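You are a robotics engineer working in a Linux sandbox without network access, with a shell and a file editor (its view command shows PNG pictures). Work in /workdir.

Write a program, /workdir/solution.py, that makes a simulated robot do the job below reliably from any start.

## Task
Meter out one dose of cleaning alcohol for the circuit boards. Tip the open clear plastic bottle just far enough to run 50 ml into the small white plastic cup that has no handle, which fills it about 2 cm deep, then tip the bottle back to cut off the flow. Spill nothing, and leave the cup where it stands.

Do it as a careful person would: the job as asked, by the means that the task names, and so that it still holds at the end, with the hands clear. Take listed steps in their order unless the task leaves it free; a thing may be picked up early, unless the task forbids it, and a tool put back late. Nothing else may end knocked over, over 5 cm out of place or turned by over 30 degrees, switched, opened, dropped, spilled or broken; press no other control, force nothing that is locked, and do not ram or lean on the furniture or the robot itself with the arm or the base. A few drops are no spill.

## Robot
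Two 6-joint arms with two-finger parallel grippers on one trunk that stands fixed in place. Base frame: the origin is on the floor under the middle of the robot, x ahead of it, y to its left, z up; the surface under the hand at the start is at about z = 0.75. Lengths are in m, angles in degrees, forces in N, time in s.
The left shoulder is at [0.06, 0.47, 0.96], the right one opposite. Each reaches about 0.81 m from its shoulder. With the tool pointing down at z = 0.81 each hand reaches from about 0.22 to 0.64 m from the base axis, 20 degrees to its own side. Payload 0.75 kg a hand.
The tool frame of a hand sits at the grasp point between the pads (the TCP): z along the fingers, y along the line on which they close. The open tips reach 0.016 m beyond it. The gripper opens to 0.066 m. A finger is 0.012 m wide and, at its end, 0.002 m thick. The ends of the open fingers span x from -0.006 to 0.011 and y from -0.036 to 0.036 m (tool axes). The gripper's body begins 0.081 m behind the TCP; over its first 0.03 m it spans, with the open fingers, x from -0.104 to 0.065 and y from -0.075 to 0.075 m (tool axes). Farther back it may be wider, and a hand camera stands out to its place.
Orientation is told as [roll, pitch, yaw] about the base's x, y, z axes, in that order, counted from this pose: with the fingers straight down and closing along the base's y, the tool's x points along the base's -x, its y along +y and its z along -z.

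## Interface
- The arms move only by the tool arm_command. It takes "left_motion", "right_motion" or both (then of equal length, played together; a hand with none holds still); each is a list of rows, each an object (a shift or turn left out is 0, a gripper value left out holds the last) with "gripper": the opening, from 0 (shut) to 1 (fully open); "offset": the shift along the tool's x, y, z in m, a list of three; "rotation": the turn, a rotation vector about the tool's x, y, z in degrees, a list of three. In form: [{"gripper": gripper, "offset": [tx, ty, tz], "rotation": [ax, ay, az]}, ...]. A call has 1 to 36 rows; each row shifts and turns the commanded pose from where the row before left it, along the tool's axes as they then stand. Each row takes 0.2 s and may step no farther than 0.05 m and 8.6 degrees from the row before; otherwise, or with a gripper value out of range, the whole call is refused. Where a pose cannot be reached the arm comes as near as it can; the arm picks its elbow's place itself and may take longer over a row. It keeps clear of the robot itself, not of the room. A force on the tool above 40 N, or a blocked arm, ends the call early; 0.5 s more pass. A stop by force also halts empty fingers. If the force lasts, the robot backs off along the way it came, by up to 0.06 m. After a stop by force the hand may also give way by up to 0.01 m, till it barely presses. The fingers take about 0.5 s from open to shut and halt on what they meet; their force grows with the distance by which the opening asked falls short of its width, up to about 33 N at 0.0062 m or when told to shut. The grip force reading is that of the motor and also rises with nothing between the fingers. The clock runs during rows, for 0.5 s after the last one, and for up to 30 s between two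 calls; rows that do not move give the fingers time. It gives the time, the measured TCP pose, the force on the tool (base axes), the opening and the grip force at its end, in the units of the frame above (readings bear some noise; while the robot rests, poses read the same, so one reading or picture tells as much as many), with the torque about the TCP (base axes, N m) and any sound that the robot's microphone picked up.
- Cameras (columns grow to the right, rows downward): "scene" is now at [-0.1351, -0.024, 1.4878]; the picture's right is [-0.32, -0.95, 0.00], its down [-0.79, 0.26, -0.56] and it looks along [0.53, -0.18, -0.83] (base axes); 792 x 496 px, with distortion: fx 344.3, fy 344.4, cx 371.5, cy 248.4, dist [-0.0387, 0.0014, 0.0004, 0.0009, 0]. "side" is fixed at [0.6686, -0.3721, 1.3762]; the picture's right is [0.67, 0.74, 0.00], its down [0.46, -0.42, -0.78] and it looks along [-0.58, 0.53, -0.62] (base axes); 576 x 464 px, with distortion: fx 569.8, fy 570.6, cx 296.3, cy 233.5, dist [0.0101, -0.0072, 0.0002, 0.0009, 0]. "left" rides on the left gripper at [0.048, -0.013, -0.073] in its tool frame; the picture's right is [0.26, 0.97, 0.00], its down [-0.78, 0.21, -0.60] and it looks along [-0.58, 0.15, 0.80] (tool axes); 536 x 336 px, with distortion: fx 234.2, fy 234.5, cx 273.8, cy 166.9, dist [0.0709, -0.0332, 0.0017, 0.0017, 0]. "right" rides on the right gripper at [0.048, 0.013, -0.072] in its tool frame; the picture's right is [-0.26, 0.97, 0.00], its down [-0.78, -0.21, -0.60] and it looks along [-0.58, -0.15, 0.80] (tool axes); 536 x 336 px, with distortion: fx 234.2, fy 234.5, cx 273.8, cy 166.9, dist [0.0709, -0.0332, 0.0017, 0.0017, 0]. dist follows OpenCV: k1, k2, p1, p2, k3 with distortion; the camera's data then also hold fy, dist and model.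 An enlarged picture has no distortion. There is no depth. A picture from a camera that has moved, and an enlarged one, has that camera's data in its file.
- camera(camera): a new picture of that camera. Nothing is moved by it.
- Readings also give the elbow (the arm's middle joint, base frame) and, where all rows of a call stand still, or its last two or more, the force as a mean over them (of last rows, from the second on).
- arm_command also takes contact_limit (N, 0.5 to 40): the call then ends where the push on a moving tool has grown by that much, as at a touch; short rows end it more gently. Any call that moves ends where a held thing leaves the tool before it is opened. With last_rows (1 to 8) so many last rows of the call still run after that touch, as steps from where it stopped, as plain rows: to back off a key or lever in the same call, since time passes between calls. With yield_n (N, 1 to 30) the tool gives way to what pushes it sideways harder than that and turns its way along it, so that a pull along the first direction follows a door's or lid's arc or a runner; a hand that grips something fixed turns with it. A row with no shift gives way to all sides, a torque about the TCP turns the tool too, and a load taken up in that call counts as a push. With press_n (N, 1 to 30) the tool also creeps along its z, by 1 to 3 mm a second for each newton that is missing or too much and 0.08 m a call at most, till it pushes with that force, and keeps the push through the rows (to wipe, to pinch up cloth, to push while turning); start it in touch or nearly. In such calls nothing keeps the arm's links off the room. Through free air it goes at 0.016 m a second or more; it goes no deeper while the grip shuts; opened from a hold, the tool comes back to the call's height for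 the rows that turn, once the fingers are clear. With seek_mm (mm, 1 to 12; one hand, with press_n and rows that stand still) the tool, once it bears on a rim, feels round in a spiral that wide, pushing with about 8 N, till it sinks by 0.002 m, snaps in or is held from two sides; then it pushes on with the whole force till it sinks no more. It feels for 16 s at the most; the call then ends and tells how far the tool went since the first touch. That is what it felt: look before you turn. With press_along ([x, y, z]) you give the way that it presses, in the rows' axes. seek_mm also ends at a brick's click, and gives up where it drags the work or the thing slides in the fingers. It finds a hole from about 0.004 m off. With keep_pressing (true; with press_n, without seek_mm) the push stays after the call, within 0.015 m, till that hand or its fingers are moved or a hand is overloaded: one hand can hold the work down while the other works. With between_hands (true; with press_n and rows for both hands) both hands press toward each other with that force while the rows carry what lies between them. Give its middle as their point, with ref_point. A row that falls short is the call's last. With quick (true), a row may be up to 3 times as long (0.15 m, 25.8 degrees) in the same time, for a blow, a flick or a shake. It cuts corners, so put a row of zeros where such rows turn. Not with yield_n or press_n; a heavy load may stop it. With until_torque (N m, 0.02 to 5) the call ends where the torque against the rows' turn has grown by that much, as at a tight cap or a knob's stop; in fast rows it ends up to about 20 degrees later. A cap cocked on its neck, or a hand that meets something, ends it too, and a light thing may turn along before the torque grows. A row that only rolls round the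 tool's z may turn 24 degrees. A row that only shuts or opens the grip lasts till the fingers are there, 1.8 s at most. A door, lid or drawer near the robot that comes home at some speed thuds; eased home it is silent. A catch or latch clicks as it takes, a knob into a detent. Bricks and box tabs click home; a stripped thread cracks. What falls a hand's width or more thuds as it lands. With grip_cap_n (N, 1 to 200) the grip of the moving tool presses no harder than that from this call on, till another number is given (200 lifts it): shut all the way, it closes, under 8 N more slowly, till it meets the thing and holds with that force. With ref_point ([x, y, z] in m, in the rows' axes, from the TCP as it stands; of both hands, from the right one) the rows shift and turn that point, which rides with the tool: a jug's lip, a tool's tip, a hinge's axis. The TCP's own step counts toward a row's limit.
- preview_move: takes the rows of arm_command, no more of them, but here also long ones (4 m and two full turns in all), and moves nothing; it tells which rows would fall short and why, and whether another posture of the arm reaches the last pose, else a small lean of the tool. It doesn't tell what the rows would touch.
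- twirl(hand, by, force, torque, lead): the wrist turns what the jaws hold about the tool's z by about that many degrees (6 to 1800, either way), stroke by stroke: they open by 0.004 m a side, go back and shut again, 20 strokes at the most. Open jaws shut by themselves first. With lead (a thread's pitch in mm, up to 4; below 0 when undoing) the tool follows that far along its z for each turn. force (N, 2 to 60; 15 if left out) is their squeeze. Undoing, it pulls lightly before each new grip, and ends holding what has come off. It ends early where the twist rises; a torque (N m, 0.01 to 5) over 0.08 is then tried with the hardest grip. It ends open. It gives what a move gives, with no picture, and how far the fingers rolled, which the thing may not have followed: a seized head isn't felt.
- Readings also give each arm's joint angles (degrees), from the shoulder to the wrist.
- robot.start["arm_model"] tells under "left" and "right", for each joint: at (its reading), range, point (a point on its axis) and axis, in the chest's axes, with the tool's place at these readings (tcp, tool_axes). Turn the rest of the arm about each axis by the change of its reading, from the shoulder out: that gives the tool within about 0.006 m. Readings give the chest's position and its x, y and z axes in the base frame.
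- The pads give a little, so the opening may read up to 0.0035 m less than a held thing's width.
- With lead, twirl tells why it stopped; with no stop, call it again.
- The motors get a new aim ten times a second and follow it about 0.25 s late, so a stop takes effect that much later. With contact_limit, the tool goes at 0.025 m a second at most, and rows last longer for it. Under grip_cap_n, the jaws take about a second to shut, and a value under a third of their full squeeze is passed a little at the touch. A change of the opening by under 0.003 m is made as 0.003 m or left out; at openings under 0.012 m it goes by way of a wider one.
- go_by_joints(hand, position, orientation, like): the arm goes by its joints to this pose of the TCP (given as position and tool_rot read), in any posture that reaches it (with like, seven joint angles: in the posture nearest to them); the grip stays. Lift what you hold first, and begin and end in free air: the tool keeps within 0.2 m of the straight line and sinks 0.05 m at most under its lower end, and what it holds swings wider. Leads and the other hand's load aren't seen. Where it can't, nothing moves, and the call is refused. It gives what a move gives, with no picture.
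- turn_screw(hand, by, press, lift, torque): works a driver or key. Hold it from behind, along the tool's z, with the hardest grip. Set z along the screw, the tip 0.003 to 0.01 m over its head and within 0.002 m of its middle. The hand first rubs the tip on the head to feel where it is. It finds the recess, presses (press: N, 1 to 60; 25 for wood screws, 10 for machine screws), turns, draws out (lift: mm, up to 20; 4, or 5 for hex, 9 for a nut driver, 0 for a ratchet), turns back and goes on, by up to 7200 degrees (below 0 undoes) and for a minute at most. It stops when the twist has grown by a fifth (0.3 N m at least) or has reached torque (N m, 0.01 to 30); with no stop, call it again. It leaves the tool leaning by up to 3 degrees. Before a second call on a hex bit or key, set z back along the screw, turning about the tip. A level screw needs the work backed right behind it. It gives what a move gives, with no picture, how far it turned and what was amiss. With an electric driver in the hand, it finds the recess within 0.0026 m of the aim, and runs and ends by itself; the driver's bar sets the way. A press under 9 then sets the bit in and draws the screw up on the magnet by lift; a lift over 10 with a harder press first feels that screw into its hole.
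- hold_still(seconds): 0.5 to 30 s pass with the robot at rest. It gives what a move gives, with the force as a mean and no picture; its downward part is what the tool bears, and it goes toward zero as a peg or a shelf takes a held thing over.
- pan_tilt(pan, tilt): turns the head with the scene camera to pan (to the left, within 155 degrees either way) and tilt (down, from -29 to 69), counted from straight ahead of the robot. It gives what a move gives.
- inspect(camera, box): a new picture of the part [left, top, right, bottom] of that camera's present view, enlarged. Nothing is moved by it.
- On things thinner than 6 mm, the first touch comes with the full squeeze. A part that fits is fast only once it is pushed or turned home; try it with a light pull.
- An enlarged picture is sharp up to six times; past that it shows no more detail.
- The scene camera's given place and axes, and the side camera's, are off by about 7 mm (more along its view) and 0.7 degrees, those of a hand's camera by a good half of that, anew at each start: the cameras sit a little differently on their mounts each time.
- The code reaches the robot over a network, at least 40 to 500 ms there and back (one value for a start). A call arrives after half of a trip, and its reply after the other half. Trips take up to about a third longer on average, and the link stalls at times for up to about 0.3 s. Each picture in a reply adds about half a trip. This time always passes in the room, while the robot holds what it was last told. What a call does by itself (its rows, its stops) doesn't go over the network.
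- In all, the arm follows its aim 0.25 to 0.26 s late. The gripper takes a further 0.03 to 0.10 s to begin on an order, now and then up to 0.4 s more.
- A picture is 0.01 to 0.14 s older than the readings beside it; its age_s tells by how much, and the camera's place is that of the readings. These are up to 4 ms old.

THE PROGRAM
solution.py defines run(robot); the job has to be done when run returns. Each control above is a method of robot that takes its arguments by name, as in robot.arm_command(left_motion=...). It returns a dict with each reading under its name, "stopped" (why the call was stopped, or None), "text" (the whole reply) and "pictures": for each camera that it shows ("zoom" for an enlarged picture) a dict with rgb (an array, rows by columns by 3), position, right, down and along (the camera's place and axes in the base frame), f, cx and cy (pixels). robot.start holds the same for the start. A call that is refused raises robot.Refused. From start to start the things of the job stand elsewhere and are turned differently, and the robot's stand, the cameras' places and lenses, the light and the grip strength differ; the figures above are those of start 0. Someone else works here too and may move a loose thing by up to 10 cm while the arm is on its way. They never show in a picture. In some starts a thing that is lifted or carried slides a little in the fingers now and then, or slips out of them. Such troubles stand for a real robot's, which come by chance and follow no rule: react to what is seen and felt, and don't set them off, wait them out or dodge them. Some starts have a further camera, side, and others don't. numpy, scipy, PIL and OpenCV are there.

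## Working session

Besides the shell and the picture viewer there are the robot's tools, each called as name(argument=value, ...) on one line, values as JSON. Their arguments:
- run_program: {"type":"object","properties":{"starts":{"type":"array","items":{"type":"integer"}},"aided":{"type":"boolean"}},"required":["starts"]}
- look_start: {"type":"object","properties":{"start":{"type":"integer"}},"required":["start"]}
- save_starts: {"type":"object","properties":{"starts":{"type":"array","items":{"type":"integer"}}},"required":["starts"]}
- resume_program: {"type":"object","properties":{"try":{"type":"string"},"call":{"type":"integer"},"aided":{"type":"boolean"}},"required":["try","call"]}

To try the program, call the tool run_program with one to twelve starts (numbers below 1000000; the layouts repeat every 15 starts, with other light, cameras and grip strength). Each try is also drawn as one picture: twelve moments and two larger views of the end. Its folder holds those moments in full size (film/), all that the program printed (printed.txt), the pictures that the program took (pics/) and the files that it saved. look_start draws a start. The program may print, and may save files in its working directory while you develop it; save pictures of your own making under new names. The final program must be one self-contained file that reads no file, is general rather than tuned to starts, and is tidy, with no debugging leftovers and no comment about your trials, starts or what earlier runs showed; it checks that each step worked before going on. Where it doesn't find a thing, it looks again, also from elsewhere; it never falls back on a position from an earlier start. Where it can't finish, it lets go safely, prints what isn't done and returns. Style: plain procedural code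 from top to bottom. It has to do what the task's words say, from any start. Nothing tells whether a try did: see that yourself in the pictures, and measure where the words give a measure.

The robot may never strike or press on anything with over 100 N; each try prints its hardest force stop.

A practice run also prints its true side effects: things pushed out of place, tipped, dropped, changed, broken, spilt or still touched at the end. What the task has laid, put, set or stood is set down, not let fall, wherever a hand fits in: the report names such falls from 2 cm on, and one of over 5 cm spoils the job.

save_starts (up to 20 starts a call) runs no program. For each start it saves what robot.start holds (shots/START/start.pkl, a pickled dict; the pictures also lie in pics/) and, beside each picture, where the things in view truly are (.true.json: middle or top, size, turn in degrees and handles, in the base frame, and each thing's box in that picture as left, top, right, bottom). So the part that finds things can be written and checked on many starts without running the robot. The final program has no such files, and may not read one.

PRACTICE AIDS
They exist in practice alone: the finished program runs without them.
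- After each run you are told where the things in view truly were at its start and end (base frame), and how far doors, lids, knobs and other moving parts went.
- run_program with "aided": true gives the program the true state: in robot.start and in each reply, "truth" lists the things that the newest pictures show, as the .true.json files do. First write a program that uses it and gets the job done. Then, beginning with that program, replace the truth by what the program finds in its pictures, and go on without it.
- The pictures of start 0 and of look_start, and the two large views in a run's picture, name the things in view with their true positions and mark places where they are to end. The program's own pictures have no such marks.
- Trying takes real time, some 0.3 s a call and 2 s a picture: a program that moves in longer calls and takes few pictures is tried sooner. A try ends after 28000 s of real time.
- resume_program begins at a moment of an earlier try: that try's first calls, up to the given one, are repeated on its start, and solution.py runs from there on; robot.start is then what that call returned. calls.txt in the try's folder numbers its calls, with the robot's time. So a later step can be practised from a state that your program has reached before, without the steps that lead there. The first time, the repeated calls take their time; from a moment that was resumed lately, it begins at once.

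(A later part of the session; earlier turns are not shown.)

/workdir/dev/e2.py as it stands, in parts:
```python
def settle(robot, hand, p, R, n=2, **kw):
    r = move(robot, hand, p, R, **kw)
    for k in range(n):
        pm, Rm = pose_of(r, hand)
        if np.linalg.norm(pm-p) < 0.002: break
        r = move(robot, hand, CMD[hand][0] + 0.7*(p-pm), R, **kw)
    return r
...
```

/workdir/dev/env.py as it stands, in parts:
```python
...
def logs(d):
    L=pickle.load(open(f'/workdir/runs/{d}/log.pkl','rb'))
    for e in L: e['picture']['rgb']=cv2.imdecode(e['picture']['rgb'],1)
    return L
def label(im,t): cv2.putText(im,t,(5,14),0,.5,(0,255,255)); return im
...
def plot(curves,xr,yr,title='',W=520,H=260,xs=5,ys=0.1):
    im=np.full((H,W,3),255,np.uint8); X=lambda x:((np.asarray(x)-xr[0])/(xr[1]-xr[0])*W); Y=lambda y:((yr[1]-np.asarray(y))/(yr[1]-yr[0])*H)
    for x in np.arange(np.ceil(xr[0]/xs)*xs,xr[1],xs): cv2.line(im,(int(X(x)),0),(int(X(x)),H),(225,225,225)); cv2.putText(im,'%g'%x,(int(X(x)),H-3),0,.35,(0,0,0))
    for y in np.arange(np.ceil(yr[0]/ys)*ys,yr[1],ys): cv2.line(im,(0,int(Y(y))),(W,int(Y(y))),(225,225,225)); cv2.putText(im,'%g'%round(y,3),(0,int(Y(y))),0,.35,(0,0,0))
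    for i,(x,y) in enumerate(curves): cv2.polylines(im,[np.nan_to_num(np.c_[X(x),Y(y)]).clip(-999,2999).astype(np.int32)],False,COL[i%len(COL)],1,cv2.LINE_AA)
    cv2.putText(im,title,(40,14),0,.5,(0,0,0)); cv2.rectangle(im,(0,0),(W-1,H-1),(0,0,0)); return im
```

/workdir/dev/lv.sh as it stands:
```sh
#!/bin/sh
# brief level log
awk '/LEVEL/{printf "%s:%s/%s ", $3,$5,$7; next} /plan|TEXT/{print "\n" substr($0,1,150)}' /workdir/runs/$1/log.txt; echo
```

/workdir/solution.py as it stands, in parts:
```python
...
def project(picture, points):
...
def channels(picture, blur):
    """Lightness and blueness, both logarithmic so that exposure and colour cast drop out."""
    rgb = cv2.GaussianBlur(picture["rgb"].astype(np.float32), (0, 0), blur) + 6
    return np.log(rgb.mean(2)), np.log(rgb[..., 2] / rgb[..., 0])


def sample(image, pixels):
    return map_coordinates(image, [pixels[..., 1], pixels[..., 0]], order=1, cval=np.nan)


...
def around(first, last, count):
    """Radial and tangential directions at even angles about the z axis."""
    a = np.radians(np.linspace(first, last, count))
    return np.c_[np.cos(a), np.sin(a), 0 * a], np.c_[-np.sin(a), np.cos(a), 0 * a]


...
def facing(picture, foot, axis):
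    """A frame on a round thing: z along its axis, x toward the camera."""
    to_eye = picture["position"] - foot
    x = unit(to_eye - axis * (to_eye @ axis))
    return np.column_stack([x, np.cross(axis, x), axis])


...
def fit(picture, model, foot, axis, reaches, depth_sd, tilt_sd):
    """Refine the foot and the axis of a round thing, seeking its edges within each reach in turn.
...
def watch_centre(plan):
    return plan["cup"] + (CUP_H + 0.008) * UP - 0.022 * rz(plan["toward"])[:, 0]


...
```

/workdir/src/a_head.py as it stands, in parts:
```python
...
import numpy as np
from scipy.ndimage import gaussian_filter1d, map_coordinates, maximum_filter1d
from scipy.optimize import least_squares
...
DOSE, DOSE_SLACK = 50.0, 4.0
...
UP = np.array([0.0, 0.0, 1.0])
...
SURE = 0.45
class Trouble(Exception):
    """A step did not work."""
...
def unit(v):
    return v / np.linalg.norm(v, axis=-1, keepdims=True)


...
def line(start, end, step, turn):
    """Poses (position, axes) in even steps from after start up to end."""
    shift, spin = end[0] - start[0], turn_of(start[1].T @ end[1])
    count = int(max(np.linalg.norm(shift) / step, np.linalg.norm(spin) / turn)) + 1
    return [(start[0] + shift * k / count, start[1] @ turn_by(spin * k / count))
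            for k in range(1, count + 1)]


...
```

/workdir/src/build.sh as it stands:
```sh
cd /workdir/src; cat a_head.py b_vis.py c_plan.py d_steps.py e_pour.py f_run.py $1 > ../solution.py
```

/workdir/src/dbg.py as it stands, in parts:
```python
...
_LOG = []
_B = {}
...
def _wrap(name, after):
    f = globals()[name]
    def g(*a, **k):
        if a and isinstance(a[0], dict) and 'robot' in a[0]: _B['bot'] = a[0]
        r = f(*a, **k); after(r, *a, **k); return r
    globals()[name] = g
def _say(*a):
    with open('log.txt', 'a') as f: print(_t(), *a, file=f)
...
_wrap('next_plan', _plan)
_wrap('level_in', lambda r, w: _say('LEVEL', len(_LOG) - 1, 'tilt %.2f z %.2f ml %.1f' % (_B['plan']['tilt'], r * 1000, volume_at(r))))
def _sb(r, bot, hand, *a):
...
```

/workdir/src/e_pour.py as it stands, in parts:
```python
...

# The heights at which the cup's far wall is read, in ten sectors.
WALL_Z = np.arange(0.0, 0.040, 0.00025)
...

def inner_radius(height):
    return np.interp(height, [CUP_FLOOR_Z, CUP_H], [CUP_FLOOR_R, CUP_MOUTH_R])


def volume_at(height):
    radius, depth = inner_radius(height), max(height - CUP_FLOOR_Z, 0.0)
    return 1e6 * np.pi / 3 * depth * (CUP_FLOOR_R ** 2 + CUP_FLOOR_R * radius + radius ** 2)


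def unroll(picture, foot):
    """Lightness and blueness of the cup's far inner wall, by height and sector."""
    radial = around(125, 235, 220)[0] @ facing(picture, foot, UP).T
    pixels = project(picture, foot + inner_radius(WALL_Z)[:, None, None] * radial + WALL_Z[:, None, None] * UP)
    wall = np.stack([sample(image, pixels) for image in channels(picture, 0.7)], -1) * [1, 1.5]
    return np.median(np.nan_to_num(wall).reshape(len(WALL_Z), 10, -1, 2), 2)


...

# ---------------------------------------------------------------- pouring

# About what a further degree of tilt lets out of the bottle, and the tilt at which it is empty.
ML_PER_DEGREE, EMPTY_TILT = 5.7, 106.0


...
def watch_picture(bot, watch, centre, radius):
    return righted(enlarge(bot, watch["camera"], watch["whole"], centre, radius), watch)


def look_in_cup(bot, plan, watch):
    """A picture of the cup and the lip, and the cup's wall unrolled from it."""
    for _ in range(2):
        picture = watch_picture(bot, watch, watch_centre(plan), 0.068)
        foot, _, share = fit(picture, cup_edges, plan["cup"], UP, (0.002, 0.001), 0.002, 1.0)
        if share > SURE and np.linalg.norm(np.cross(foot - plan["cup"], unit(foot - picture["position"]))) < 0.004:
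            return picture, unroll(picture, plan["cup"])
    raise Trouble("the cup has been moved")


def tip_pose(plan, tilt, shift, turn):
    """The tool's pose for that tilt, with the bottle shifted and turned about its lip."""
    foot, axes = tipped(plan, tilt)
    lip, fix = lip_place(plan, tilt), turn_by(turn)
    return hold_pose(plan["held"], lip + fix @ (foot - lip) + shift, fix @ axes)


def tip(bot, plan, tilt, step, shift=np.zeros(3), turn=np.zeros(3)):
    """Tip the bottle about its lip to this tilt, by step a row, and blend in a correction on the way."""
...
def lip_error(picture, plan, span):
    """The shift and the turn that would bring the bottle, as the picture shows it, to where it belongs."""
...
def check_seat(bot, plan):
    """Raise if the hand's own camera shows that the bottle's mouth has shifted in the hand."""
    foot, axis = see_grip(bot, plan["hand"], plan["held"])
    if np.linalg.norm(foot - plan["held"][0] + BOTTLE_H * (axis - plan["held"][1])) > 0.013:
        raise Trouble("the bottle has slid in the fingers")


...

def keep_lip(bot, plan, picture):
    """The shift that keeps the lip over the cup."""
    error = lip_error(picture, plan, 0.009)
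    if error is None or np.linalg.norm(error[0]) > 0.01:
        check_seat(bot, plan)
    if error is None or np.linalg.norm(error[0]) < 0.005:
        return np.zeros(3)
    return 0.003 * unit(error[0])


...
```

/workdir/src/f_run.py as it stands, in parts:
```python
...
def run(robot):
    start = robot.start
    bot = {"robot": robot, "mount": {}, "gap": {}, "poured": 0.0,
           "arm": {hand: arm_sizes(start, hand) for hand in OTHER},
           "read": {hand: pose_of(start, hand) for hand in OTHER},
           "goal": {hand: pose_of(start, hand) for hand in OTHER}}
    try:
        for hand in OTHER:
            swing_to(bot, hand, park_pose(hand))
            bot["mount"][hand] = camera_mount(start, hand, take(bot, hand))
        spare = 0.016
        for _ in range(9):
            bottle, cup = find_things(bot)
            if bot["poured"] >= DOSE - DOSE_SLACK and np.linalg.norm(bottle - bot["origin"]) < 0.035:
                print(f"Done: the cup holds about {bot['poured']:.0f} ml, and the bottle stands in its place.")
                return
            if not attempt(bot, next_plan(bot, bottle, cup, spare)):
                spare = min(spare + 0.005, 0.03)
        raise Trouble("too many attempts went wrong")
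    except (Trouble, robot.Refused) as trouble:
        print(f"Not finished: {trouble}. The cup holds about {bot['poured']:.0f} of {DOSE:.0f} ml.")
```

```bash
cd /workdir/src; python - <<'E'
s=open('e_pour.py').read()
a=s.index('# The heights at which'); b=s.index('def inner_radius')
s=s[:a]+'''# The heights at which the cup's far wall is read.
WALL_Z = np.arange(0.0, 0.040, 0.00025)
# While the stream stirs it, the liquid's edge shows this much lower than it will settle.
STIRRED = 0.0018


'''+s[b:]
a=s.index('def unroll'); b=s.index('# ---------------------------------------------------------------- pouring')
s=s[:a]+'''def unroll(picture, foot, axis):
    """Lightness and blueness of the cup's far inner wall, by height and angle."""
    radial = around(125, 235, 220)[0] @ facing(picture, foot, axis).T
    pixels = project(picture, foot + inner_radius(WALL_Z)[:, None, None] * radial + WALL_Z[:, None, None] * axis)
    return np.nan_to_num(np.stack([sample(image, pixels) for image in channels(picture, 0.7)], -1))


def line_strength(wall):
    """How far a step or a thin line stands out of the picture's grain at each height of the wall.

    It has to run right round: of ten sectors only the weaker seven count, as the stream and shadows cross a few.
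    """
    def filtered(width, order):
        return width ** order * gaussian_filter1d(wall, width, axis=0, order=order, mode="nearest")

    marks = np.dstack([4.2 * filtered(2.4, 1) - 1.68 * filtered(6.0, 1), 3.0 * filtered(2.9, 2)])
    marks = marks.reshape(len(WALL_Z), 10, -1, 4)
    grain = np.linalg.norm(np.median(np.abs(marks[:, :, 4:] - marks[:, :, :-4]), 2), axis=2)
    grain = np.hypot(gaussian_filter(grain, (8, 0.7), mode="nearest"), 0.02)
    strength = maximum_filter1d(np.linalg.norm(np.median(marks, 2), axis=2) / grain, 5, axis=0)
    return gaussian_filter1d(np.sort(strength, 1)[:, :7].mean(1), 2)


def level_in(wall):
    """The height of the topmost clear line on the wall; 0 if there is none."""
    strength = line_strength(wall)
    peaks = [peak for peak in find_peaks(strength, height=1.0)[0] if 0.005 < WALL_Z[peak] < 0.038]
    return max((WALL_Z[peak] for peak in peaks if strength[peak] > 0.6 * strength[peaks].max()), default=0.0)


'''+s[b:]
a=s.index('def look_in_cup'); b=s.index('def tip_pose')
s=s[:a]+'''def look_in_cup(bot, plan, watch):
    """A picture of the cup and the lip, and the cup's wall unrolled from a closer one."""
    for _ in range(2):
        picture = watch_picture(bot, watch, watch_centre(plan), 0.068)
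        foot, axis, share = fit(picture, cup_edges, plan["cup"], UP, (0.002, 0.001), 0.002, 1.0)
        if share > SURE and np.linalg.norm(np.cross(foot - plan["cup"], unit(foot - picture["position"]))) < 0.004:
            wall = foot + facing(picture, foot, axis) @ [-0.024, 0, 0.019]
            return picture, unroll(watch_picture(bot, watch, wall, 0.03), foot, axis)
    raise Trouble("the cup has been moved")


'''+s[b:]
a=s.index('def keep_lip')
s=s[:a]+'''def keep_lip(bot, plan, picture, most):
    """The shift, of that size at most, that keeps the lip over the cup."""
    error = lip_error(picture, plan, 0.009)
    if error is None or np.linalg.norm(error[0]) > 0.01:
        check_seat(bot, plan)
    if error is None or np.linalg.norm(error[0]) < 0.005:
        return np.zeros(3)
    return min(0.6 * np.linalg.norm(error[0]), most) * unit(error[0])


def let_run(bot, plan, watch, rest):
    """Tip on bit by bit, the slower the fuller the cup, till the dose is in.

    As long as the level isn't seen to rise from rest, the bottle goes only a little farther than it has been.
    """
    limit = max(bot["cut"], LEVEL_TILT) + min((DOSE - bot["poured"]) / ML_PER_DEGREE, 5.0)
    running = False
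    while plan["tilt"] < (EMPTY_TILT if running else min(limit, EMPTY_TILT)):
        picture, wall = look_in_cup(bot, plan, watch)
        level = level_in(wall)
        if level > rest + 0.001:
            running, bot["poured"] = True, max(bot["poured"], volume_at(level + STIRRED))
        if bot["poured"] > DOSE - 1.0:
            return
        if running or plan["tilt"] > max(bot["cut"], LEVEL_TILT - 6) - 4:
            step, shift = np.clip((DOSE - bot["poured"]) / 25, 0.25, 1.0), 0.003
        else:
            step, shift = 2.0, 0.006
        tip(bot, plan, plan["tilt"] + step, 1.0, keep_lip(bot, plan, picture, shift))
        bot["poured"] += running * step * ML_PER_DEGREE / 2
    bot["robot"].hold_still(seconds=1.0)


def pour(bot, plan, watch):
    """Let the dose run, tip back, and read the level at rest; top up if it falls short."""
    for burst in range(8):
        rest = level_in(np.mean([look_in_cup(bot, plan, watch)[1] for _ in range(2)], 0))
        bot["poured"] = volume_at(rest)
        if bot["poured"] >= DOSE - DOSE_SLACK:
            return
        if burst > 0:
            tip(bot, plan, plan["tilt"] + 8, 2.0, -LIFT_AFTER * UP)
        let_run(bot, plan, watch, rest)
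        bot["cut"] = plan["tilt"]
        tip(bot, plan, plan["tilt"] - 15, 5.0, LIFT_AFTER * UP)
        bot["robot"].hold_still(seconds=1.5)
    raise Trouble("the dose did not come together")
'''
s=s.replace('''# About what a further degree of tilt lets out of the bottle, and the tilt at which it is empty.
ML_PER_DEGREE, EMPTY_TILT = 5.7, 106.0
''','''# About what a further degree of tilt lets out of the bottle.
ML_PER_DEGREE = 5.7
# The tilt near which a bottle that is a third full begins to run, and that at which it is empty.
LEVEL_TILT, EMPTY_TILT = 88.0, 106.0
# The lip is lifted this much as the flow is cut off.
LIFT_AFTER = 0.012
''')
open('e_pour.py','w').write(s)
s=open('a_head.py').read()
s=s.replace('import gaussian_filter1d,','import gaussian_filter, gaussian_filter1d,')
open('a_head.py','w').write(s)
s=open('f_run.py').read()
s=s.replace('"poured": 0.0,','"poured": 0.0, "cut": 0.0,')
open('f_run.py','w').write(s)
s=open('dbg.py').read()
s=s.replace("""_wrap('level_in', lambda r, w: _say('LEVEL', len(_LOG) - 1, 'tilt %.2f z %.2f ml %.1f' % (_B['plan']['tilt'], r * 1000, volume_at(r))))""",
"""def _lv(r, w):
    E = line_strength(w); m = (WALL_Z > .005) & (WALL_Z < .038)
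    _LOG[-1].update(wall=w.astype(np.float16), level=r)
    _say('LEVEL', len(_LOG) - 1, 'tilt %.2f z %.2f(%.1f) ml %.1f' % (_B['plan']['tilt'], r * 1000, np.interp(r, WALL_Z, E) if r else E[m].max(), volume_at(r)))
_wrap('level_in', _lv)""")
open('dbg.py','w').write(s)
E
sh build.sh dbg.py; python -c "import ast;ast.parse(open('/workdir/solution.py').read())"; cat build.sh
```

```text
cd /workdir/src; cat a_head.py b_vis.py c_plan.py d_steps.py e_pour.py f_run.py $1 > ../solution.py
```

run_program(starts=[13,0,5], aided=true)

```text
start 13: the program ran to its end; ended at 151 s after 158 calls; force stops 0; side effects: none; picture: runs/016_start13/film.png
truly, at the start (base frame, m): alcohol bottle middle [0.477, -0.215, 0.819], turned 158.0 degrees; weighing cup middle [0.307, 0.006, 0.778], turned 90.0 degrees; lid middle [0.4, -0.25, 0.758], turned -90.0 degrees; circuit board middle [0.555, -0.345, 0.762], turned -86.0 degrees; steel dish middle [0.582, -0.22, 0.766], turned -90.0 degrees; test button middle [0.577, 0.011, 0.769], slid to -0.0 (shut 0.0, open 0.003); rechargeable cell middle [0.567, 0.123, 0.761], turned -106.0 degrees; cell tester middle [0.582, 0.032, 0.764], turned -81.0 degrees; rechargeable cell middle [0.574, 0.147, 0.761], turned -100.0 degrees; rechargeable cell middle [0.575, 0.177, 0.761], turned -104.0 degrees; cell charger middle [0.575, -0.085, 0.764], turned -95.0 degrees; charger switch middle [0.61, -0.122, 0.774], turned to -0.0 degrees (shut 0.0, open 40.0); cell tray middle [0.576, 0.162, 0.755], turned -101.0 degrees; rechargeable cell middle [0.587, 0.2, 0.761], turned -97.0 degrees
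truly, at the end (base frame, m): alcohol bottle middle [0.476, -0.216, 0.819], turned 157.0 degrees; weighing cup middle [0.307, 0.006, 0.778], turned 90.0 degrees; lid middle [0.4, -0.25, 0.758], turned -90.0 degrees; wide clear box lid middle [0.375, 0.681, 0.928], turned -89.0 degrees; pliers middle [0.55, 0.325, 0.758], turned -76.0 degrees; keypad double zero key middle [0.544, 0.452, 0.77], slid to -0.0 (shut 0.0, open 0.003); circuit board middle [0.555, -0.345, 0.762], turned -86.0 degrees; keypad dot key middle [0.544, 0.471, 0.77], slid to -0.0 (shut 0.0, open 0.003); keypad ok key middle [0.563, 0.453, 0.77], slid to -0.0 (shut 0.0, open 0.003); keypad zero key middle [0.543, 0.5, 0.77], slid to -0.0 (shut 0.0, open 0.003); keypad three key middle [0.563, 0.472, 0.77], slid to -0.0 (shut 0.0, open 0.003); keypad two key middle [0.563, 0.491, 0.77], slid to -0.0 (shut 0.0, open 0.003); wide clear box middle [0.374, 0.681, 0.85], turned -89.0 degrees; keypad equals key middle [0.582, 0.453, 0.77], slid to -0.0 (shut 0.0, open 0.003); forward arrow key middle [0.543, 0.533, 0.77], slid to -0.0 (shut 0.0, open 0.003); keypad one key middle [0.562, 0.51, 0.77], slid to -0.0 (shut 0.0, open 0.003)
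truly, parts that move: test button slides from 0 (shut) to 3 (open) mm: -0 at the start, -0 to -0 on the way, -0 at the end; charger switch turns from 0 (shut) to 40 (open) degrees: -0 at the start, -0 to -0 on the way, -0 at the end; keypad double zero key slides from 0 (shut) to 3 (open) mm: -0 at the start, -0 to -0 on the way, -0 at the end; keypad dot key slides from 0 (shut) to 3 (open) mm: -0 at the start, -0 to -0 on the way, -0 at the end; keypad ok key slides from 0 (shut) to 3 (open) mm: -0 at the start, -0 to -0 on the way, -0 at the end; keypad zero key slides from 0 (shut) to 3 (open) mm: -0 at the start, -0 to -0 on the way, -0 at the end; keypad three key slides from 0 (shut) to 3 (open) mm: -0 at the start, -0 to -0 on the way, -0 at the end; keypad two key slides from 0 (shut) to 3 (open) mm: -0 at the start, -0 to -0 on the way, -0 at the end
Done: the cup holds about 51 ml, and the bottle stands in its place.

start 0: the program ran to its end; ended at 225 s after 249 calls; force stops 0; side effects: none; picture: runs/016_start0/film.png
truly, at the start (base frame, m): alcohol bottle middle [0.4, -0.102, 0.819], turned 129.0 degrees; weighing cup middle [0.35, 0.078, 0.778], turned 63.0 degrees; lid middle [0.4, -0.3, 0.758], turned -90.0 degrees; tester bay spring contact middle [0.542, -0.006, 0.772], slid to -0.0 (shut 0.0, open 0.002); rechargeable cell middle [0.567, 0.073, 0.761], turned -106.0 degrees; cell charger middle [0.575, -0.135, 0.764], turned -95.0 degrees; rechargeable cell middle [0.575, 0.127, 0.761], turned -104.0 degrees; rechargeable cell middle [0.574, 0.097, 0.761], turned -100.0 degrees; test button middle [0.577, -0.039, 0.769], slid to -0.0 (shut 0.0, open 0.003); cell tray middle [0.576, 0.112, 0.755], turned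 -101.0 degrees; rechargeable cell middle [0.587, 0.15, 0.761], turned -97.0 degrees; pliers middle [0.55, 0.275, 0.758], turned -76.0 degrees; cell tester middle [0.582, -0.018, 0.764], turned -81.0 degrees; charger switch middle [0.61, -0.172, 0.774], turned to -0.0 degrees (shut 0.0, open 40.0); steel dish middle [0.582, -0.27, 0.766], turned -90.0 degrees; mug middle [0.66, 0.25, 0.797], turned -50.0 degrees
truly, at the end (base frame, m): alcohol bottle middle [0.4, -0.103, 0.819], turned 144.0 degrees; weighing cup middle [0.35, 0.078, 0.778], turned 63.0 degrees; wide clear box lid middle [0.375, 0.631, 0.928], turned -89.0 degrees; lid middle [0.4, -0.3, 0.758], turned -90.0 degrees; wide clear box middle [0.374, 0.631, 0.85], turned -89.0 degrees; keypad double zero key middle [0.544, 0.402, 0.77], slid to -0.0 (shut 0.0, open 0.003); keypad dot key middle [0.544, 0.421, 0.77], slid to -0.0 (shut 0.0, open 0.003); keypad zero key middle [0.543, 0.45, 0.77], slid to -0.0 (shut 0.0, open 0.003); circuit board middle [0.555, -0.395, 0.762], turned -86.0 degrees; pliers middle [0.55, 0.275, 0.758], turned -76.0 degrees; keypad ok key middle [0.563, 0.403, 0.77], slid to -0.0 (shut 0.0, open 0.003); keypad three key middle [0.563, 0.422, 0.77], slid to -0.0 (shut 0.0, open 0.003); forward arrow key middle [0.543, 0.483, 0.77], slid to -0.0 (shut 0.0, open 0.003); keypad two key middle [0.563, 0.441, 0.77], slid to -0.0 (shut 0.0, open 0.003); keypad one key middle [0.562, 0.46, 0.77], slid to -0.0 (shut 0.0, open 0.003); down arrow key middle [0.543, 0.502, 0.77], slid to -0.0 (shut 0.0, open 0.003)
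truly, parts that move: tester bay spring contact slides from 0 (shut) to 2 (open) mm: -0 at the start, -0 to -0 on the way, -0 at the end; test button slides from 0 (shut) to 3 (open) mm: -0 at the start, -0 to -0 on the way, -0 at the end; charger switch turns from 0 (shut) to 40 (open) degrees: -0 at the start, -0 to -0 on the way, -0 at the end; keypad double zero key slides from 0 (shut) to 3 (open) mm: -0 at the start, -0 to -0 on the way, -0 at the end; keypad dot key slides from 0 (shut) to 3 (open) mm: -0 at the start, -0 to -0 on the way, -0 at the end; keypad zero key slides from 0 (shut) to 3 (open) mm: -0 at the start, -0 to -0 on the way, -0 at the end; keypad ok key slides from 0 (shut) to 3 (open) mm: -0 at the start, -0 to -0 on the way, -0 at the end; keypad three key slides from 0 (shut) to 3 (open) mm: -0 at the start, -0 to -0 on the way, -0 at the end
Starting over: the left arm was stopped (stopped in row 6 (left hand): the held thing left the tool; the commanded pose is now the measured one).
Starting over: the right arm was stopped (stopped in row 9 (right hand): the held thing left the tool; the commanded pose is now the measured one).
Done: the cup holds about 51 ml, and the bottle stands in its place.

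start 5: the program ran to its end; ended at 252 s after 235 calls; force stops 0; side effects: none; picture: runs/016_start5/film.png
truly, at the start (base frame, m): alcohol bottle middle [0.473, -0.258, 0.819], turned -40.0 degrees; weighing cup middle [0.312, -0.051, 0.778], turned -167.0 degrees; rechargeable cell middle [0.567, 0.073, 0.761], turned -106.0 degrees; test button middle [0.577, -0.039, 0.769], slid to -0.0 (shut 0.0, open 0.003); rechargeable cell middle [0.574, 0.097, 0.761], turned -100.0 degrees; cell tester middle [0.582, -0.018, 0.764], turned -81.0 degrees; rechargeable cell middle [0.575, 0.126, 0.761], turned -104.0 degrees; cell tray middle [0.576, 0.111, 0.755], turned -101.0 degrees; rechargeable cell middle [0.587, 0.149, 0.761], turned -97.0 degrees; cell charger middle [0.575, -0.135, 0.764], turned -95.0 degrees; lid middle [0.4, -0.3, 0.758], turned -90.0 degrees; circuit board middle [0.555, -0.395, 0.762], turned -86.0 degrees; charger switch middle [0.61, -0.172, 0.774], turned to -0.0 degrees (shut 0.0, open 40.0); pliers middle [0.55, 0.275, 0.758], turned -76.0 degrees; steel dish middle [0.582, -0.27, 0.766], turned -90.0 degrees; solder reel middle [0.635, -0.475, 0.773], turned -90.0 degrees
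truly, at the end (base frame, m): alcohol bottle middle [0.485, -0.262, 0.819], turned -39.0 degrees; weighing cup middle [0.312, -0.051, 0.778], turned -167.0 degrees; wide clear box lid middle [0.375, 0.631, 0.928], turned -89.0 degrees; lid middle [0.4, -0.3, 0.758], turned -90.0 degrees; wide clear box middle [0.375, 0.631, 0.85], turned -89.0 degrees; keypad double zero key middle [0.544, 0.402, 0.77], slid to -0.0 (shut 0.0, open 0.003); keypad dot key middle [0.544, 0.421, 0.77], slid to -0.0 (shut 0.0, open 0.003); keypad zero key middle [0.544, 0.45, 0.77], slid to -0.0 (shut 0.0, open 0.003); circuit board middle [0.555, -0.395, 0.762], turned -86.0 degrees; keypad ok key middle [0.563, 0.403, 0.77], slid to -0.0 (shut 0.0, open 0.003); pliers middle [0.55, 0.275, 0.758], turned -76.0 degrees; keypad three key middle [0.563, 0.422, 0.77], slid to -0.0 (shut 0.0, open 0.003); forward arrow key middle [0.543, 0.483, 0.77], slid to -0.0 (shut 0.0, open 0.003); keypad two key middle [0.563, 0.441, 0.77], slid to -0.0 (shut 0.0, open 0.003); keypad one key middle [0.562, 0.46, 0.77], slid to -0.0 (shut 0.0, open 0.003); down arrow key middle [0.543, 0.502, 0.77], slid to -0.0 (shut 0.0, open 0.003)
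truly, parts that move: test button slides from 0 (shut) to 3 (open) mm: -0 at the start, -0 to -0 on the way, -0 at the end; charger switch turns from 0 (shut) to 40 (open) degrees: -0 at the start, -0 to -0 on the way, -0 at the end; keypad double zero key slides from 0 (shut) to 3 (open) mm: -0 at the start, -0 to -0 on the way, -0 at the end; keypad dot key slides from 0 (shut) to 3 (open) mm: -0 at the start, -0 to -0 on the way, -0 at the end; keypad zero key slides from 0 (shut) to 3 (open) mm: -0 at the start, -0 to -0 on the way, -0 at the end; keypad ok key slides from 0 (shut) to 3 (open) mm: -0 at the start, -0 to -0 on the way, -0 at the end; keypad three key slides from 0 (shut) to 3 (open) mm: -0 at the start, -0 to -0 on the way, -0 at the end; keypad two key slides from 0 (shut) to 3 (open) mm: -0 at the start, -0 to -0 on the way, -0 at the end
Starting over: the bottle did not come up with the hand.
Starting over: the bottle did not come up with the hand.
Done: the cup holds about 49 ml, and the bottle stands in its place.
```

```bash
cd /workdir; for r in 016_start13 016_start0 016_start5; do sh dev/lv.sh $r; done; grep -v "LEVEL\|lip" runs/016_start0/log.txt | cut -c1-200
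```

```text
 10.2 plan {'hand': 'right', 'azimuth': 60, 'toward': 135, 'twist': 30, 'spare': 0.032}
9:58.00/0.00(0.6) 11:58.00/0.00(0.5) 13:60.00/0.00(0.5) 15:62.00/0.00(0.6) 17:64.00/0.00(0.5) 19:66.00/0.00(0.5) 21:68.00/0.00(0.6) 23:70.00/0.00(0.6) 25:72.00/0.00(0.5) 27:74.00/0.00(0.6) 29:76.00/0.00(0.5) 31:78.00/0.00(0.6) 33:80.00/0.00(0.6) 35:81.00/0.00(0.5) 37:82.00/0.00(0.6) 39:83.00/0.00(0.6) 41:84.00/0.00(0.5) 43:85.00/0.00(0.6) 45:86.00/0.00(0.6) 47:87.00/0.00(1.7) 49:88.00/6.50(5.2) 51:89.00/9.25(5.5) 53:90.00/12.50(3.3) 55:90.85/16.75(2.4) 57:91.22/17.00(3.1) 59:91.55/17.75(3.5) 61:91.81/18.00(2.4) 63:92.06/19.50(2.9) 65:92.31/20.25(2.8) 69:77.31/22.00(2.4) 

  9.2 plan {'hand': 'left', 'azimuth': -90, 'toward': -45, 'twist': 30, 'spare': 0.032}

 36.2 TEXT ["left joints allow a turn about the tool's z of: [40.0, -300.0]", 'stopped in row 6 (left hand): the held thing left the tool; the command

 46.2 plan {'hand': 'right', 'azimuth': 30, 'toward': -15, 'twist': -45, 'spare': 0.042}
8:58.00/0.00(0.6) 10:58.00/0.00(0.5) 12:60.00/0.00(0.5) 14:62.00/0.00(0.6) 16:64.00/0.00(0.5) 18:66.00/0.00(0.5) 20:68.00/0.00(0.5) 22:70.00/0.00(0.6) 24:72.00/0.00(0.5) 26:74.00/0.00(0.6) 28:76.00/0.00(0.5) 30:78.00/0.00(0.5) 32:80.00/0.00(0.6) 34:81.00/0.00(0.5) 36:82.00/0.00(0.5) 38:83.00/0.00(0.6) 40:84.00/0.00(0.7) 42:85.00/0.00(0.5) 44:86.00/0.00(0.6) 46:87.00/0.00(0.5) 48:88.00/0.00(0.4) 50:89.00/6.25(2.3) 52:90.00/7.75(2.9) 54:91.00/11.00(3.3) 56:92.00/13.00(2.7) 58:92.79/15.50(2.9) 60:93.31/18.50(2.8) 62:93.56/19.00(2.9) 64:93.81/20.75(2.5) 68:78.81/22.25(5.3) 
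158.2 plan {'hand': 'right', 'azimuth': 70, 'target': array([ 414.1, -102.4,  750. ]), 'spare': 0.021}

177.8 TEXT ["right joints allow a turn about the tool's z of: [320.0, -30.0]", 'stopped in row 9 (right hand): the held thing left the tool; the comma

186.7 plan {'hand': 'right', 'azimuth': 70, 'target': array([ 414.1, -102.4,  750. ]), 'spare': 0.026000000000000002}


 11.9 plan {'hand': 'right', 'azimuth': 60, 'toward': 60, 'twist': -30, 'spare': 0.032}

 57.1 plan {'hand': 'right', 'azimuth': 60, 'toward': 60, 'twist': -30, 'spare': 0.042}

102.6 plan {'hand': 'right', 'azimuth': 60, 'toward': 150, 'twist': 30, 'spare': 0.052000000000000005}
7:58.00/0.00(0.5) 9:58.00/0.00(0.5) 11:60.00/0.00(0.4) 13:62.00/0.00(0.5) 15:64.00/0.00(0.5) 17:66.00/0.00(0.5) 19:68.00/0.00(0.5) 21:70.00/0.00(0.5) 23:72.00/0.00(0.5) 25:74.00/0.00(0.5) 27:76.00/0.00(0.5) 29:78.00/0.00(0.4) 31:80.00/0.00(0.5) 33:81.00/0.00(0.5) 35:82.00/0.00(0.5) 37:83.00/0.00(0.4) 39:84.00/0.00(0.5) 41:85.00/0.00(0.5) 43:86.00/0.00(0.5) 45:87.00/0.00(0.5) 47:88.00/0.00(0.5) 49:89.00/0.00(0.5) 51:90.00/0.00(0.8) 53:91.00/6.00(2.2) 55:92.00/7.75(3.3) 57:93.00/10.50(3.4) 59:94.00/13.25(2.5) 61:94.76/15.50(2.5) 63:95.28/17.00(2.1) 65:95.63/18.50(2.7) 67:95.88/19.00(2.2) 69:96.13/19.75(2.6) 73:81.13/21.50(1.4) 
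  3.4 lens left [-0.4  0.6  2. ]
  7.4 lens right [ 2.4  1.6 -1.6]
  9.2 on_table scene bottle_edges [ 414.1 -102.4  750. ] 0.70
  9.2 on_table scene cup_edges [364.9  77.8 750. ] 0.93
  9.2 found [ 414.1 -102.4  750. ] [364.9  77.8 750. ]
  9.2 plan {'hand': 'left', 'azimuth': -90, 'toward': -45, 'twist': 30, 'spare': 0.032}
 17.7 on_table scene cup_edges [364.7  77.9 750. ] 0.94
 17.7 on_table scene bottle_edges [ 414.2 -102.4  750. ] 0.72
 17.7 bottle tool [-28.3 -13.4 198.1] ang [ -0.4 -32.8   0.8] 0.77 sag [0.4 3.6 1.3] gap 0.0661 F [-14.2, 14.8, -2.2] ([0.4, -0.102, 0.819], 0)
 20.8 bottle tool [  8.2 -15.6  95.3] ang [ 0.6 -1.3 -1.2] 0.80 sag [ 2.7 -2.7  7.6] gap 0.0661 F [3.5, -5.1, 4.1] ([0.4, -0.102, 0.819], 0)
 22.1 bottle tool [ 3.4 -5.  94.3] ang [ 0.1  0.9 -0.3] 0.82 sag [ 6.2 -0.9  6.9] gap 0.0661 F [3.4, -3.4, 3.7] ([0.4, -0.102, 0.819], 0)
 24.0 bottle tool [-1.4  6.8 63.4] ang [-0.4  0.1  0.8] 0.89 sag [1.  0.7 3. ] gap 0.0661 F [-10.4, 13.1, 6.6] ([0.4, -0.102, 0.819], 0)
 25.2 bottle tool [ 3.9  3.2 61.7] ang [-0.1 -0.1  0.2] 0.84 sag [-1.1 -0.8  1.8] gap 0.0661 F [-11.2, 11.6, 5.4] ([0.4, -0.102, 0.819], 0)
 26.7 bottle tool [ 3.3 -2.3 41.2] ang [ 0.1 -0.2 -0.2] 0.82 sag [1.4 1.1 2.5] gap 0.0661 F [-12.1, 13.8, 7.8] ([0.4, -0.102, 0.819], 0)
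 28.3 bottle tool [ 3.8  0.1 19.7] ang [-0.1 -0.4  0.2] 0.80 sag [1.9 1.4 3.2] gap 0.0661 F [-11.3, 15.9, 7.2] ([0.4, -0.102, 0.819], 0)
 29.7 bottle tool [4.1 0.8 3.6] ang [-0.1  0.2  0.1] 0.77 sag [1.6 0.8 3.5] gap 0.0661 F [-11.6, 16.1, 8.2] ([0.4, -0.102, 0.819], 0)
 31.0 grip z 58.1 [-0.6  1.3  1.3] [-0.   0.1  0.1] 0.76 gap 0.0538 32.3 ([0.401, -0.103, 0.819], 0)
 33.8 grip z 58.2 [-0.5  1.2  1.2] [-0.1  0.2  0.1] 0.75 gap 0.0538 33.4 ([0.398, -0.102, 0.901], 2)
 36.2 TEXT ["left joints allow a turn about the tool's z of: [40.0, -300.0]", 'stopped in row 6 (left hand): the held thing left the tool; the commanded pose is now the measured one']
 38.4 put [-39.7 101.8  95.5] [-0.4  0.2 -0.5]
 46.2 on_table scene bottle_edges [382.6 -58.5 750. ] 0.84
 46.2 on_table scene cup_edges [364.9  77.8 750. ] 0.95
 46.2 found [382.6 -58.5 750. ] [364.9  77.8 750. ]
 46.2 plan {'hand': 'right', 'azimuth': 30, 'toward': -15, 'twist': -45, 'spare': 0.042}
 54.1 on_table scene cup_edges [364.7  77.9 750. ] 0.93
 54.1 on_table scene bottle_edges [382.9 -58.5 750. ] 0.77
 54.1 bottle tool [ -9.   -7.6 188.7] ang [ -0.2 -32.    0.4] 0.77 sag [1.7 0.9 4.7] gap 0.0661 F [0.8, 2.6, 7.1] ([0.368, -0.058, 0.819], 0)
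 57.0 bottle tool [-18.7   0.5  96. ] ang [-0.9 -3.2  1.9] 0.65 sag [4.1 2.2 3.9] gap 0.0661 F [3.3, 5.0, 6.5] ([0.368, -0.058, 0.819], 0)
 58.1 bottle tool [-7.5  0.5 93.2] ang [-0.2 -1.3  0.5] 0.71 sag [ 0.9  0.7 -5.1] gap 0.0661 F [2.3, 8.2, -3.3] ([0.368, -0.058, 0.819], 0)
 60.0 bottle tool [10.4  3.2 67.9] ang [ 0.1 -0.  -0.1] 0.77 sag [ 1.  -1.8  0.7] gap 0.0661 F [-5.7, -9.7, 6.9] ([0.368, -0.058, 0.819], 0)
 61.8 bottle tool [ 6.3  1.3 39.5] ang [ 0.1 -0.4 -0.3] 0.74 sag [ 1.2 -2.   2. ] gap 0.0661 F [-7.1, -9.5, 7.2] ([0.368, -0.058, 0.819], 0)
 63.1 bottle tool [ 3.7  0.1 18.8] ang [ 0.1 -0.7 -0.1] 0.72 sag [ 0.8 -1.9  0.9] gap 0.0661 F [-6.5, -10.6, 7.7] ([0.368, -0.058, 0.819], 0)
 64.5 bottle tool [4.9 0.1 4.1] ang [-0.1  0.2  0.2] 0.69 sag [ 0.5 -1.5  1.6] gap 0.0661 F [-7.4, -10.1, 6.2] ([0.368, -0.058, 0.819], 0)
 65.8 grip z 59.2 [-0.6 -1.   1.3] [-0.2  0.2  0.4] 0.73 gap 0.0532 33.4 ([0.369, -0.058, 0.819], 0)
 68.6 grip z 59.3 [-0.6 -1.   1.3] [-0.2  0.2  0.5] 0.75 gap 0.0532 33.2 ([0.368, -0.059, 0.911], 2)
 77.7 watch turn [-2.1  0.8  0. ] off [-10.1   9.   -6.3] 0.94
 77.7 grip z 59.2 [-0.6 -0.9  1.3] [-0.1  0.   0.2] 0.71 gap 0.0532 33.1 ([0.256, 0.111, 0.909], 3)
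 84.9 grip z 59.4 [-0.6 -0.8  1.4] [-0.1  0.   0.1] 0.67 gap 0.0532 33.1 ([0.262, 0.1, 0.874], 40)
 90.7 grip z 59.5 [-0.6 -0.8  1.3] [-0.3  0.5  0.6] 0.32 gap 0.0532 33.0 ([0.273, 0.099, 0.851], 58)
142.9 grip z 59.3 [-0.6 -1.   1.3] [-0.2  0.2  0.4] 0.77 gap 0.0532 32.3 ([0.371, -0.055, 0.906], 2)
149.2 put [-1.6 -3.7 -1.6] [ 1.8 -2.8  1. ]
158.2 on_table scene bottle_edges [381.1 -61.7 750. ] 0.80
158.2 on_table scene cup_edges [364.9  77.9 750. ] 0.95
158.2 found [381.1 -61.7 750. ] [364.9  77.9 750. ]
158.2 plan {'hand': 'right', 'azimuth': 70, 'target': array([ 414.1, -102.4,  750. ]), 'spare': 0.021}
163.1 on_table scene cup_edges [364.7  77.9 750. ] 0.94
163.1 on_table scene bottle_edges [381.2 -61.4 750. ] 0.72
163.1 bottle tool [-20.7  21.  187.8] ang [ -1.7 -34.5   3.6] 0.82 sag [ 2.4 -0.3  6. ] gap 0.0661 F [1.6, 0.4, 7.3] ([0.367, -0.061, 0.819], 0)
166.3 bottle tool [-12.6 -14.6  95.2] ang [ 0.  -2.1 -0.1] 0.68 sag [5.1 1.9 6.6] gap 0.0661 F [3.8, 4.0, 7.3] ([0.367, -0.061, 0.819], 0)
167.4 bottle tool [-4.1 -5.2 96. ] ang [ 0.4 -1.  -0.8] 0.73 sag [-1.6 -0.3  2.1] gap 0.0661 F [-7.9, -4.1, 5.0] ([0.367, -0.061, 0.819], 0)
169.3 bottle tool [ 7.7  2.9 65.5] ang [ 0.2  0.  -0.4] 0.78 sag [ 0.3 -1.2  4.3] gap 0.0661 F [-7.5, -8.5, 6.8] ([0.367, -0.061, 0.819], 0)
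170.8 bottle tool [ 4.2  0.2 38.6] ang [ 0.1 -0.4 -0.3] 0.80 sag [ 0.7 -1.3  3.3] gap 0.0661 F [-8.1, -7.7, 7.4] ([0.367, -0.061, 0.819], 0)
172.2 bottle tool [ 4.4  0.9 18.6] ang [-0.  -0.2  0.1] 0.72 sag [ 1.4 -1.2  2.7] gap 0.0661 F [-7.8, -8.2, 7.1] ([0.367, -0.061, 0.819], 0)
173.5 bottle tool [4.  1.6 5.2] ang [-0.1 -0.1  0.2] 0.72 sag [ 1.9 -2.6  2.6] gap 0.0661 F [-8.5, -7.7, 7.6] ([0.367, -0.061, 0.819], 0)
174.9 grip z 58.8 [-1.2 -0.8  2.5] [-0.2  0.   0.4] 0.72 gap 0.054 33.1 ([0.37, -0.062, 0.819], 0)
177.8 TEXT ["right joints allow a turn about the tool's z of: [320.0, -30.0]", 'stopped in row 9 (right hand): the held thing left the tool; the commanded pose is now the measured one']
178.9 put [ 0.7  0.6 77.8] [-0.1  0.1  0. ]
186.7 on_table scene bottle_edges None 0.21
186.7 on_table scene bottle_edges [388.6 -64.8 750. ] 0.82
186.7 on_table scene cup_edges [364.9  77.9 750. ] 0.96
186.7 found [388.6 -64.8 750. ] [364.9  77.9 750. ]
186.7 plan {'hand': 'right', 'azimuth': 70, 'target': array([ 414.1, -102.4,  750. ]), 'spare': 0.026000000000000002}
191.8 on_table scene cup_edges [364.7  77.9 750. ] 0.95
191.8 on_table scene bottle_edges [388.8 -64.7 750. ] 0.73
191.8 bottle tool [-16.4  18.1 189.1] ang [ -1.5 -32.8   3.3] 0.80 sag [0.1 1.  7.7] gap 0.0661 F [1.9, 0.2, 6.8] ([0.374, -0.064, 0.819], 0)
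194.9 bottle tool [-11.6 -15.9  92.8] ang [ 0.3 -2.7 -0.6] 0.70 sag [2.1 5.7 7.9] gap 0.0661 F [4.1, 2.8, 5.9] ([0.374, -0.064, 0.819], 0)
196.1 bottle tool [-3.5 -2.6 96.4] ang [ 0.4 -0.4 -0.8] 0.65 sag [-1.9  2.3  3.4] gap 0.0661 F [-8.7, -4.3, 8.6] ([0.374, -0.064, 0.819], 0)
198.0 bottle tool [ 8.   2.  66.7] ang [ 0.1 -0.3 -0.1] 0.72 sag [-0.9  0.8  6.7] gap 0.0661 F [-9.2, -8.5, 7.2] ([0.374, -0.064, 0.819], 0)
199.8 bottle tool [ 4.7  0.1 38.8] ang [-0.1 -0.6  0.2] 0.81 sag [-0.8  0.9  6. ] gap 0.0661 F [-8.1, -8.7, 6.3] ([0.374, -0.064, 0.819], 0)
201.1 bottle tool [ 4.4 -0.5 18.9] ang [-0.  -0.5  0. ] 0.73 sag [-1.4  1.   5.6] gap 0.0661 F [-8.1, -8.8, 7.8] ([0.374, -0.064, 0.819], 0)
202.5 bottle tool [4.6 0.5 3.2] ang [ 0.  -0.2 -0.1] 0.74 sag [-0.6  1.7  5.2] gap 0.0661 F [-7.7, -9.9, 7.5] ([0.374, -0.064, 0.819], 0)
204.4 grip z 58.5 [-0.3 -0.6  0.6] [-0.  -0.1  0. ] 0.69 gap 0.0532 32.9 ([0.376, -0.065, 0.819], 0)
207.1 grip z 60.0 [-0.  -0.6  0. ] [-0.1 -2.2  0.3] 0.68 gap 0.0532 32.8 ([0.378, -0.067, 0.911], 1)
208.4 grip z 60.0 [-0.  -0.8  0. ] [-0.1 -2.2  0.3] 0.68 gap 0.0532 33.1 ([0.402, -0.101, 0.907], 1)
214.9 put [-0.4 -2.  -1.8] [0.3 0.6 5. ]
222.8 on_table scene bottle_edges [ 414.  -103.8  750. ] 0.73
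222.8 on_table scene cup_edges [364.9  77.9 750. ] 0.91
222.8 found [ 414.  -103.8  750. ] [364.9  77.9 750. ]
```

View /workdir/runs/016_start0/film.png

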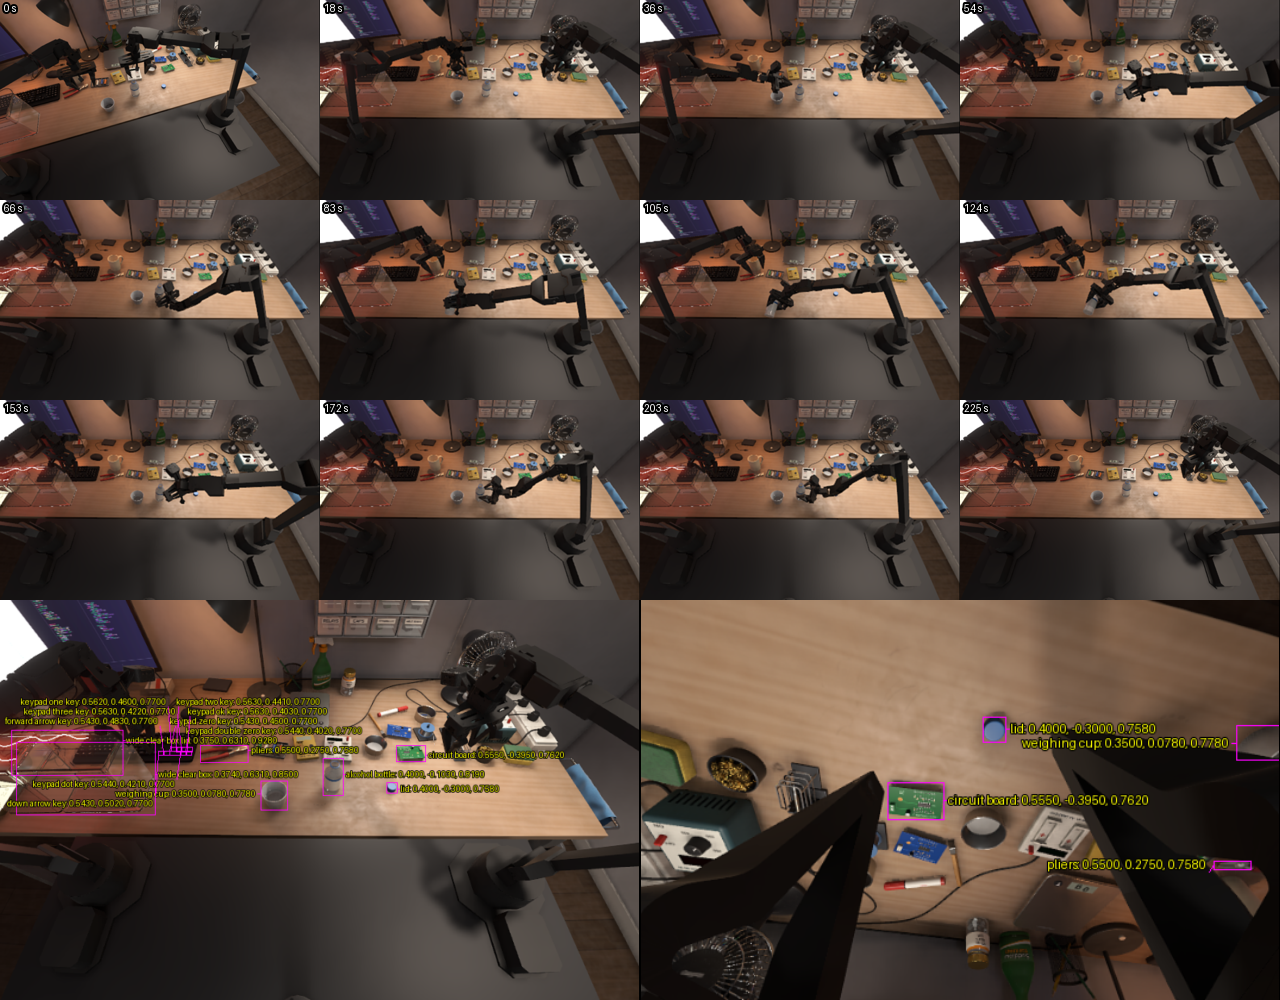

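```bash
cd /workdir/dev; cat > w1.py <<'E'
exec(open("env.py").read())
rows=[]
for r in sys.argv[1:]:
    L=[e for e in logs(r) if 'wall' in e]; ims=[]
    for e in (L[0],L[-5],L[-2],L[-1]):
        w=e['wall'].astype(np.float32); U=w[::-1,:,0]; lo,hi=np.percentile(U,[1,99]); im=cv2.cvtColor(np.clip((U-lo)/(hi-lo)*255,0,255).astype(np.uint8),cv2.COLOR_GRAY2BGR)
        im=cv2.resize(im,(240,240)); y=int((0.04-e['level'])/0.04*240); cv2.line(im,(0,y),(14,y),(0,255,0)); ims.append(label(im,'%s %.1f'%(r[4:],e['plan']['tilt'])))
    ims.append(plot([(WALL_Z*1000,line_strength(e['wall'].astype(np.float32))) for e in (L[0],L[-5],L[-2],L[-1])],(0,40),(0,5),W=400,H=240,ys=1))
    rows.append(np.hstack(ims))
cv2.imwrite('/tmp/m.png',np.vstack(rows))
E
python w1.py 016_start13 016_start0 016_start5
```

```text
(no output)
```

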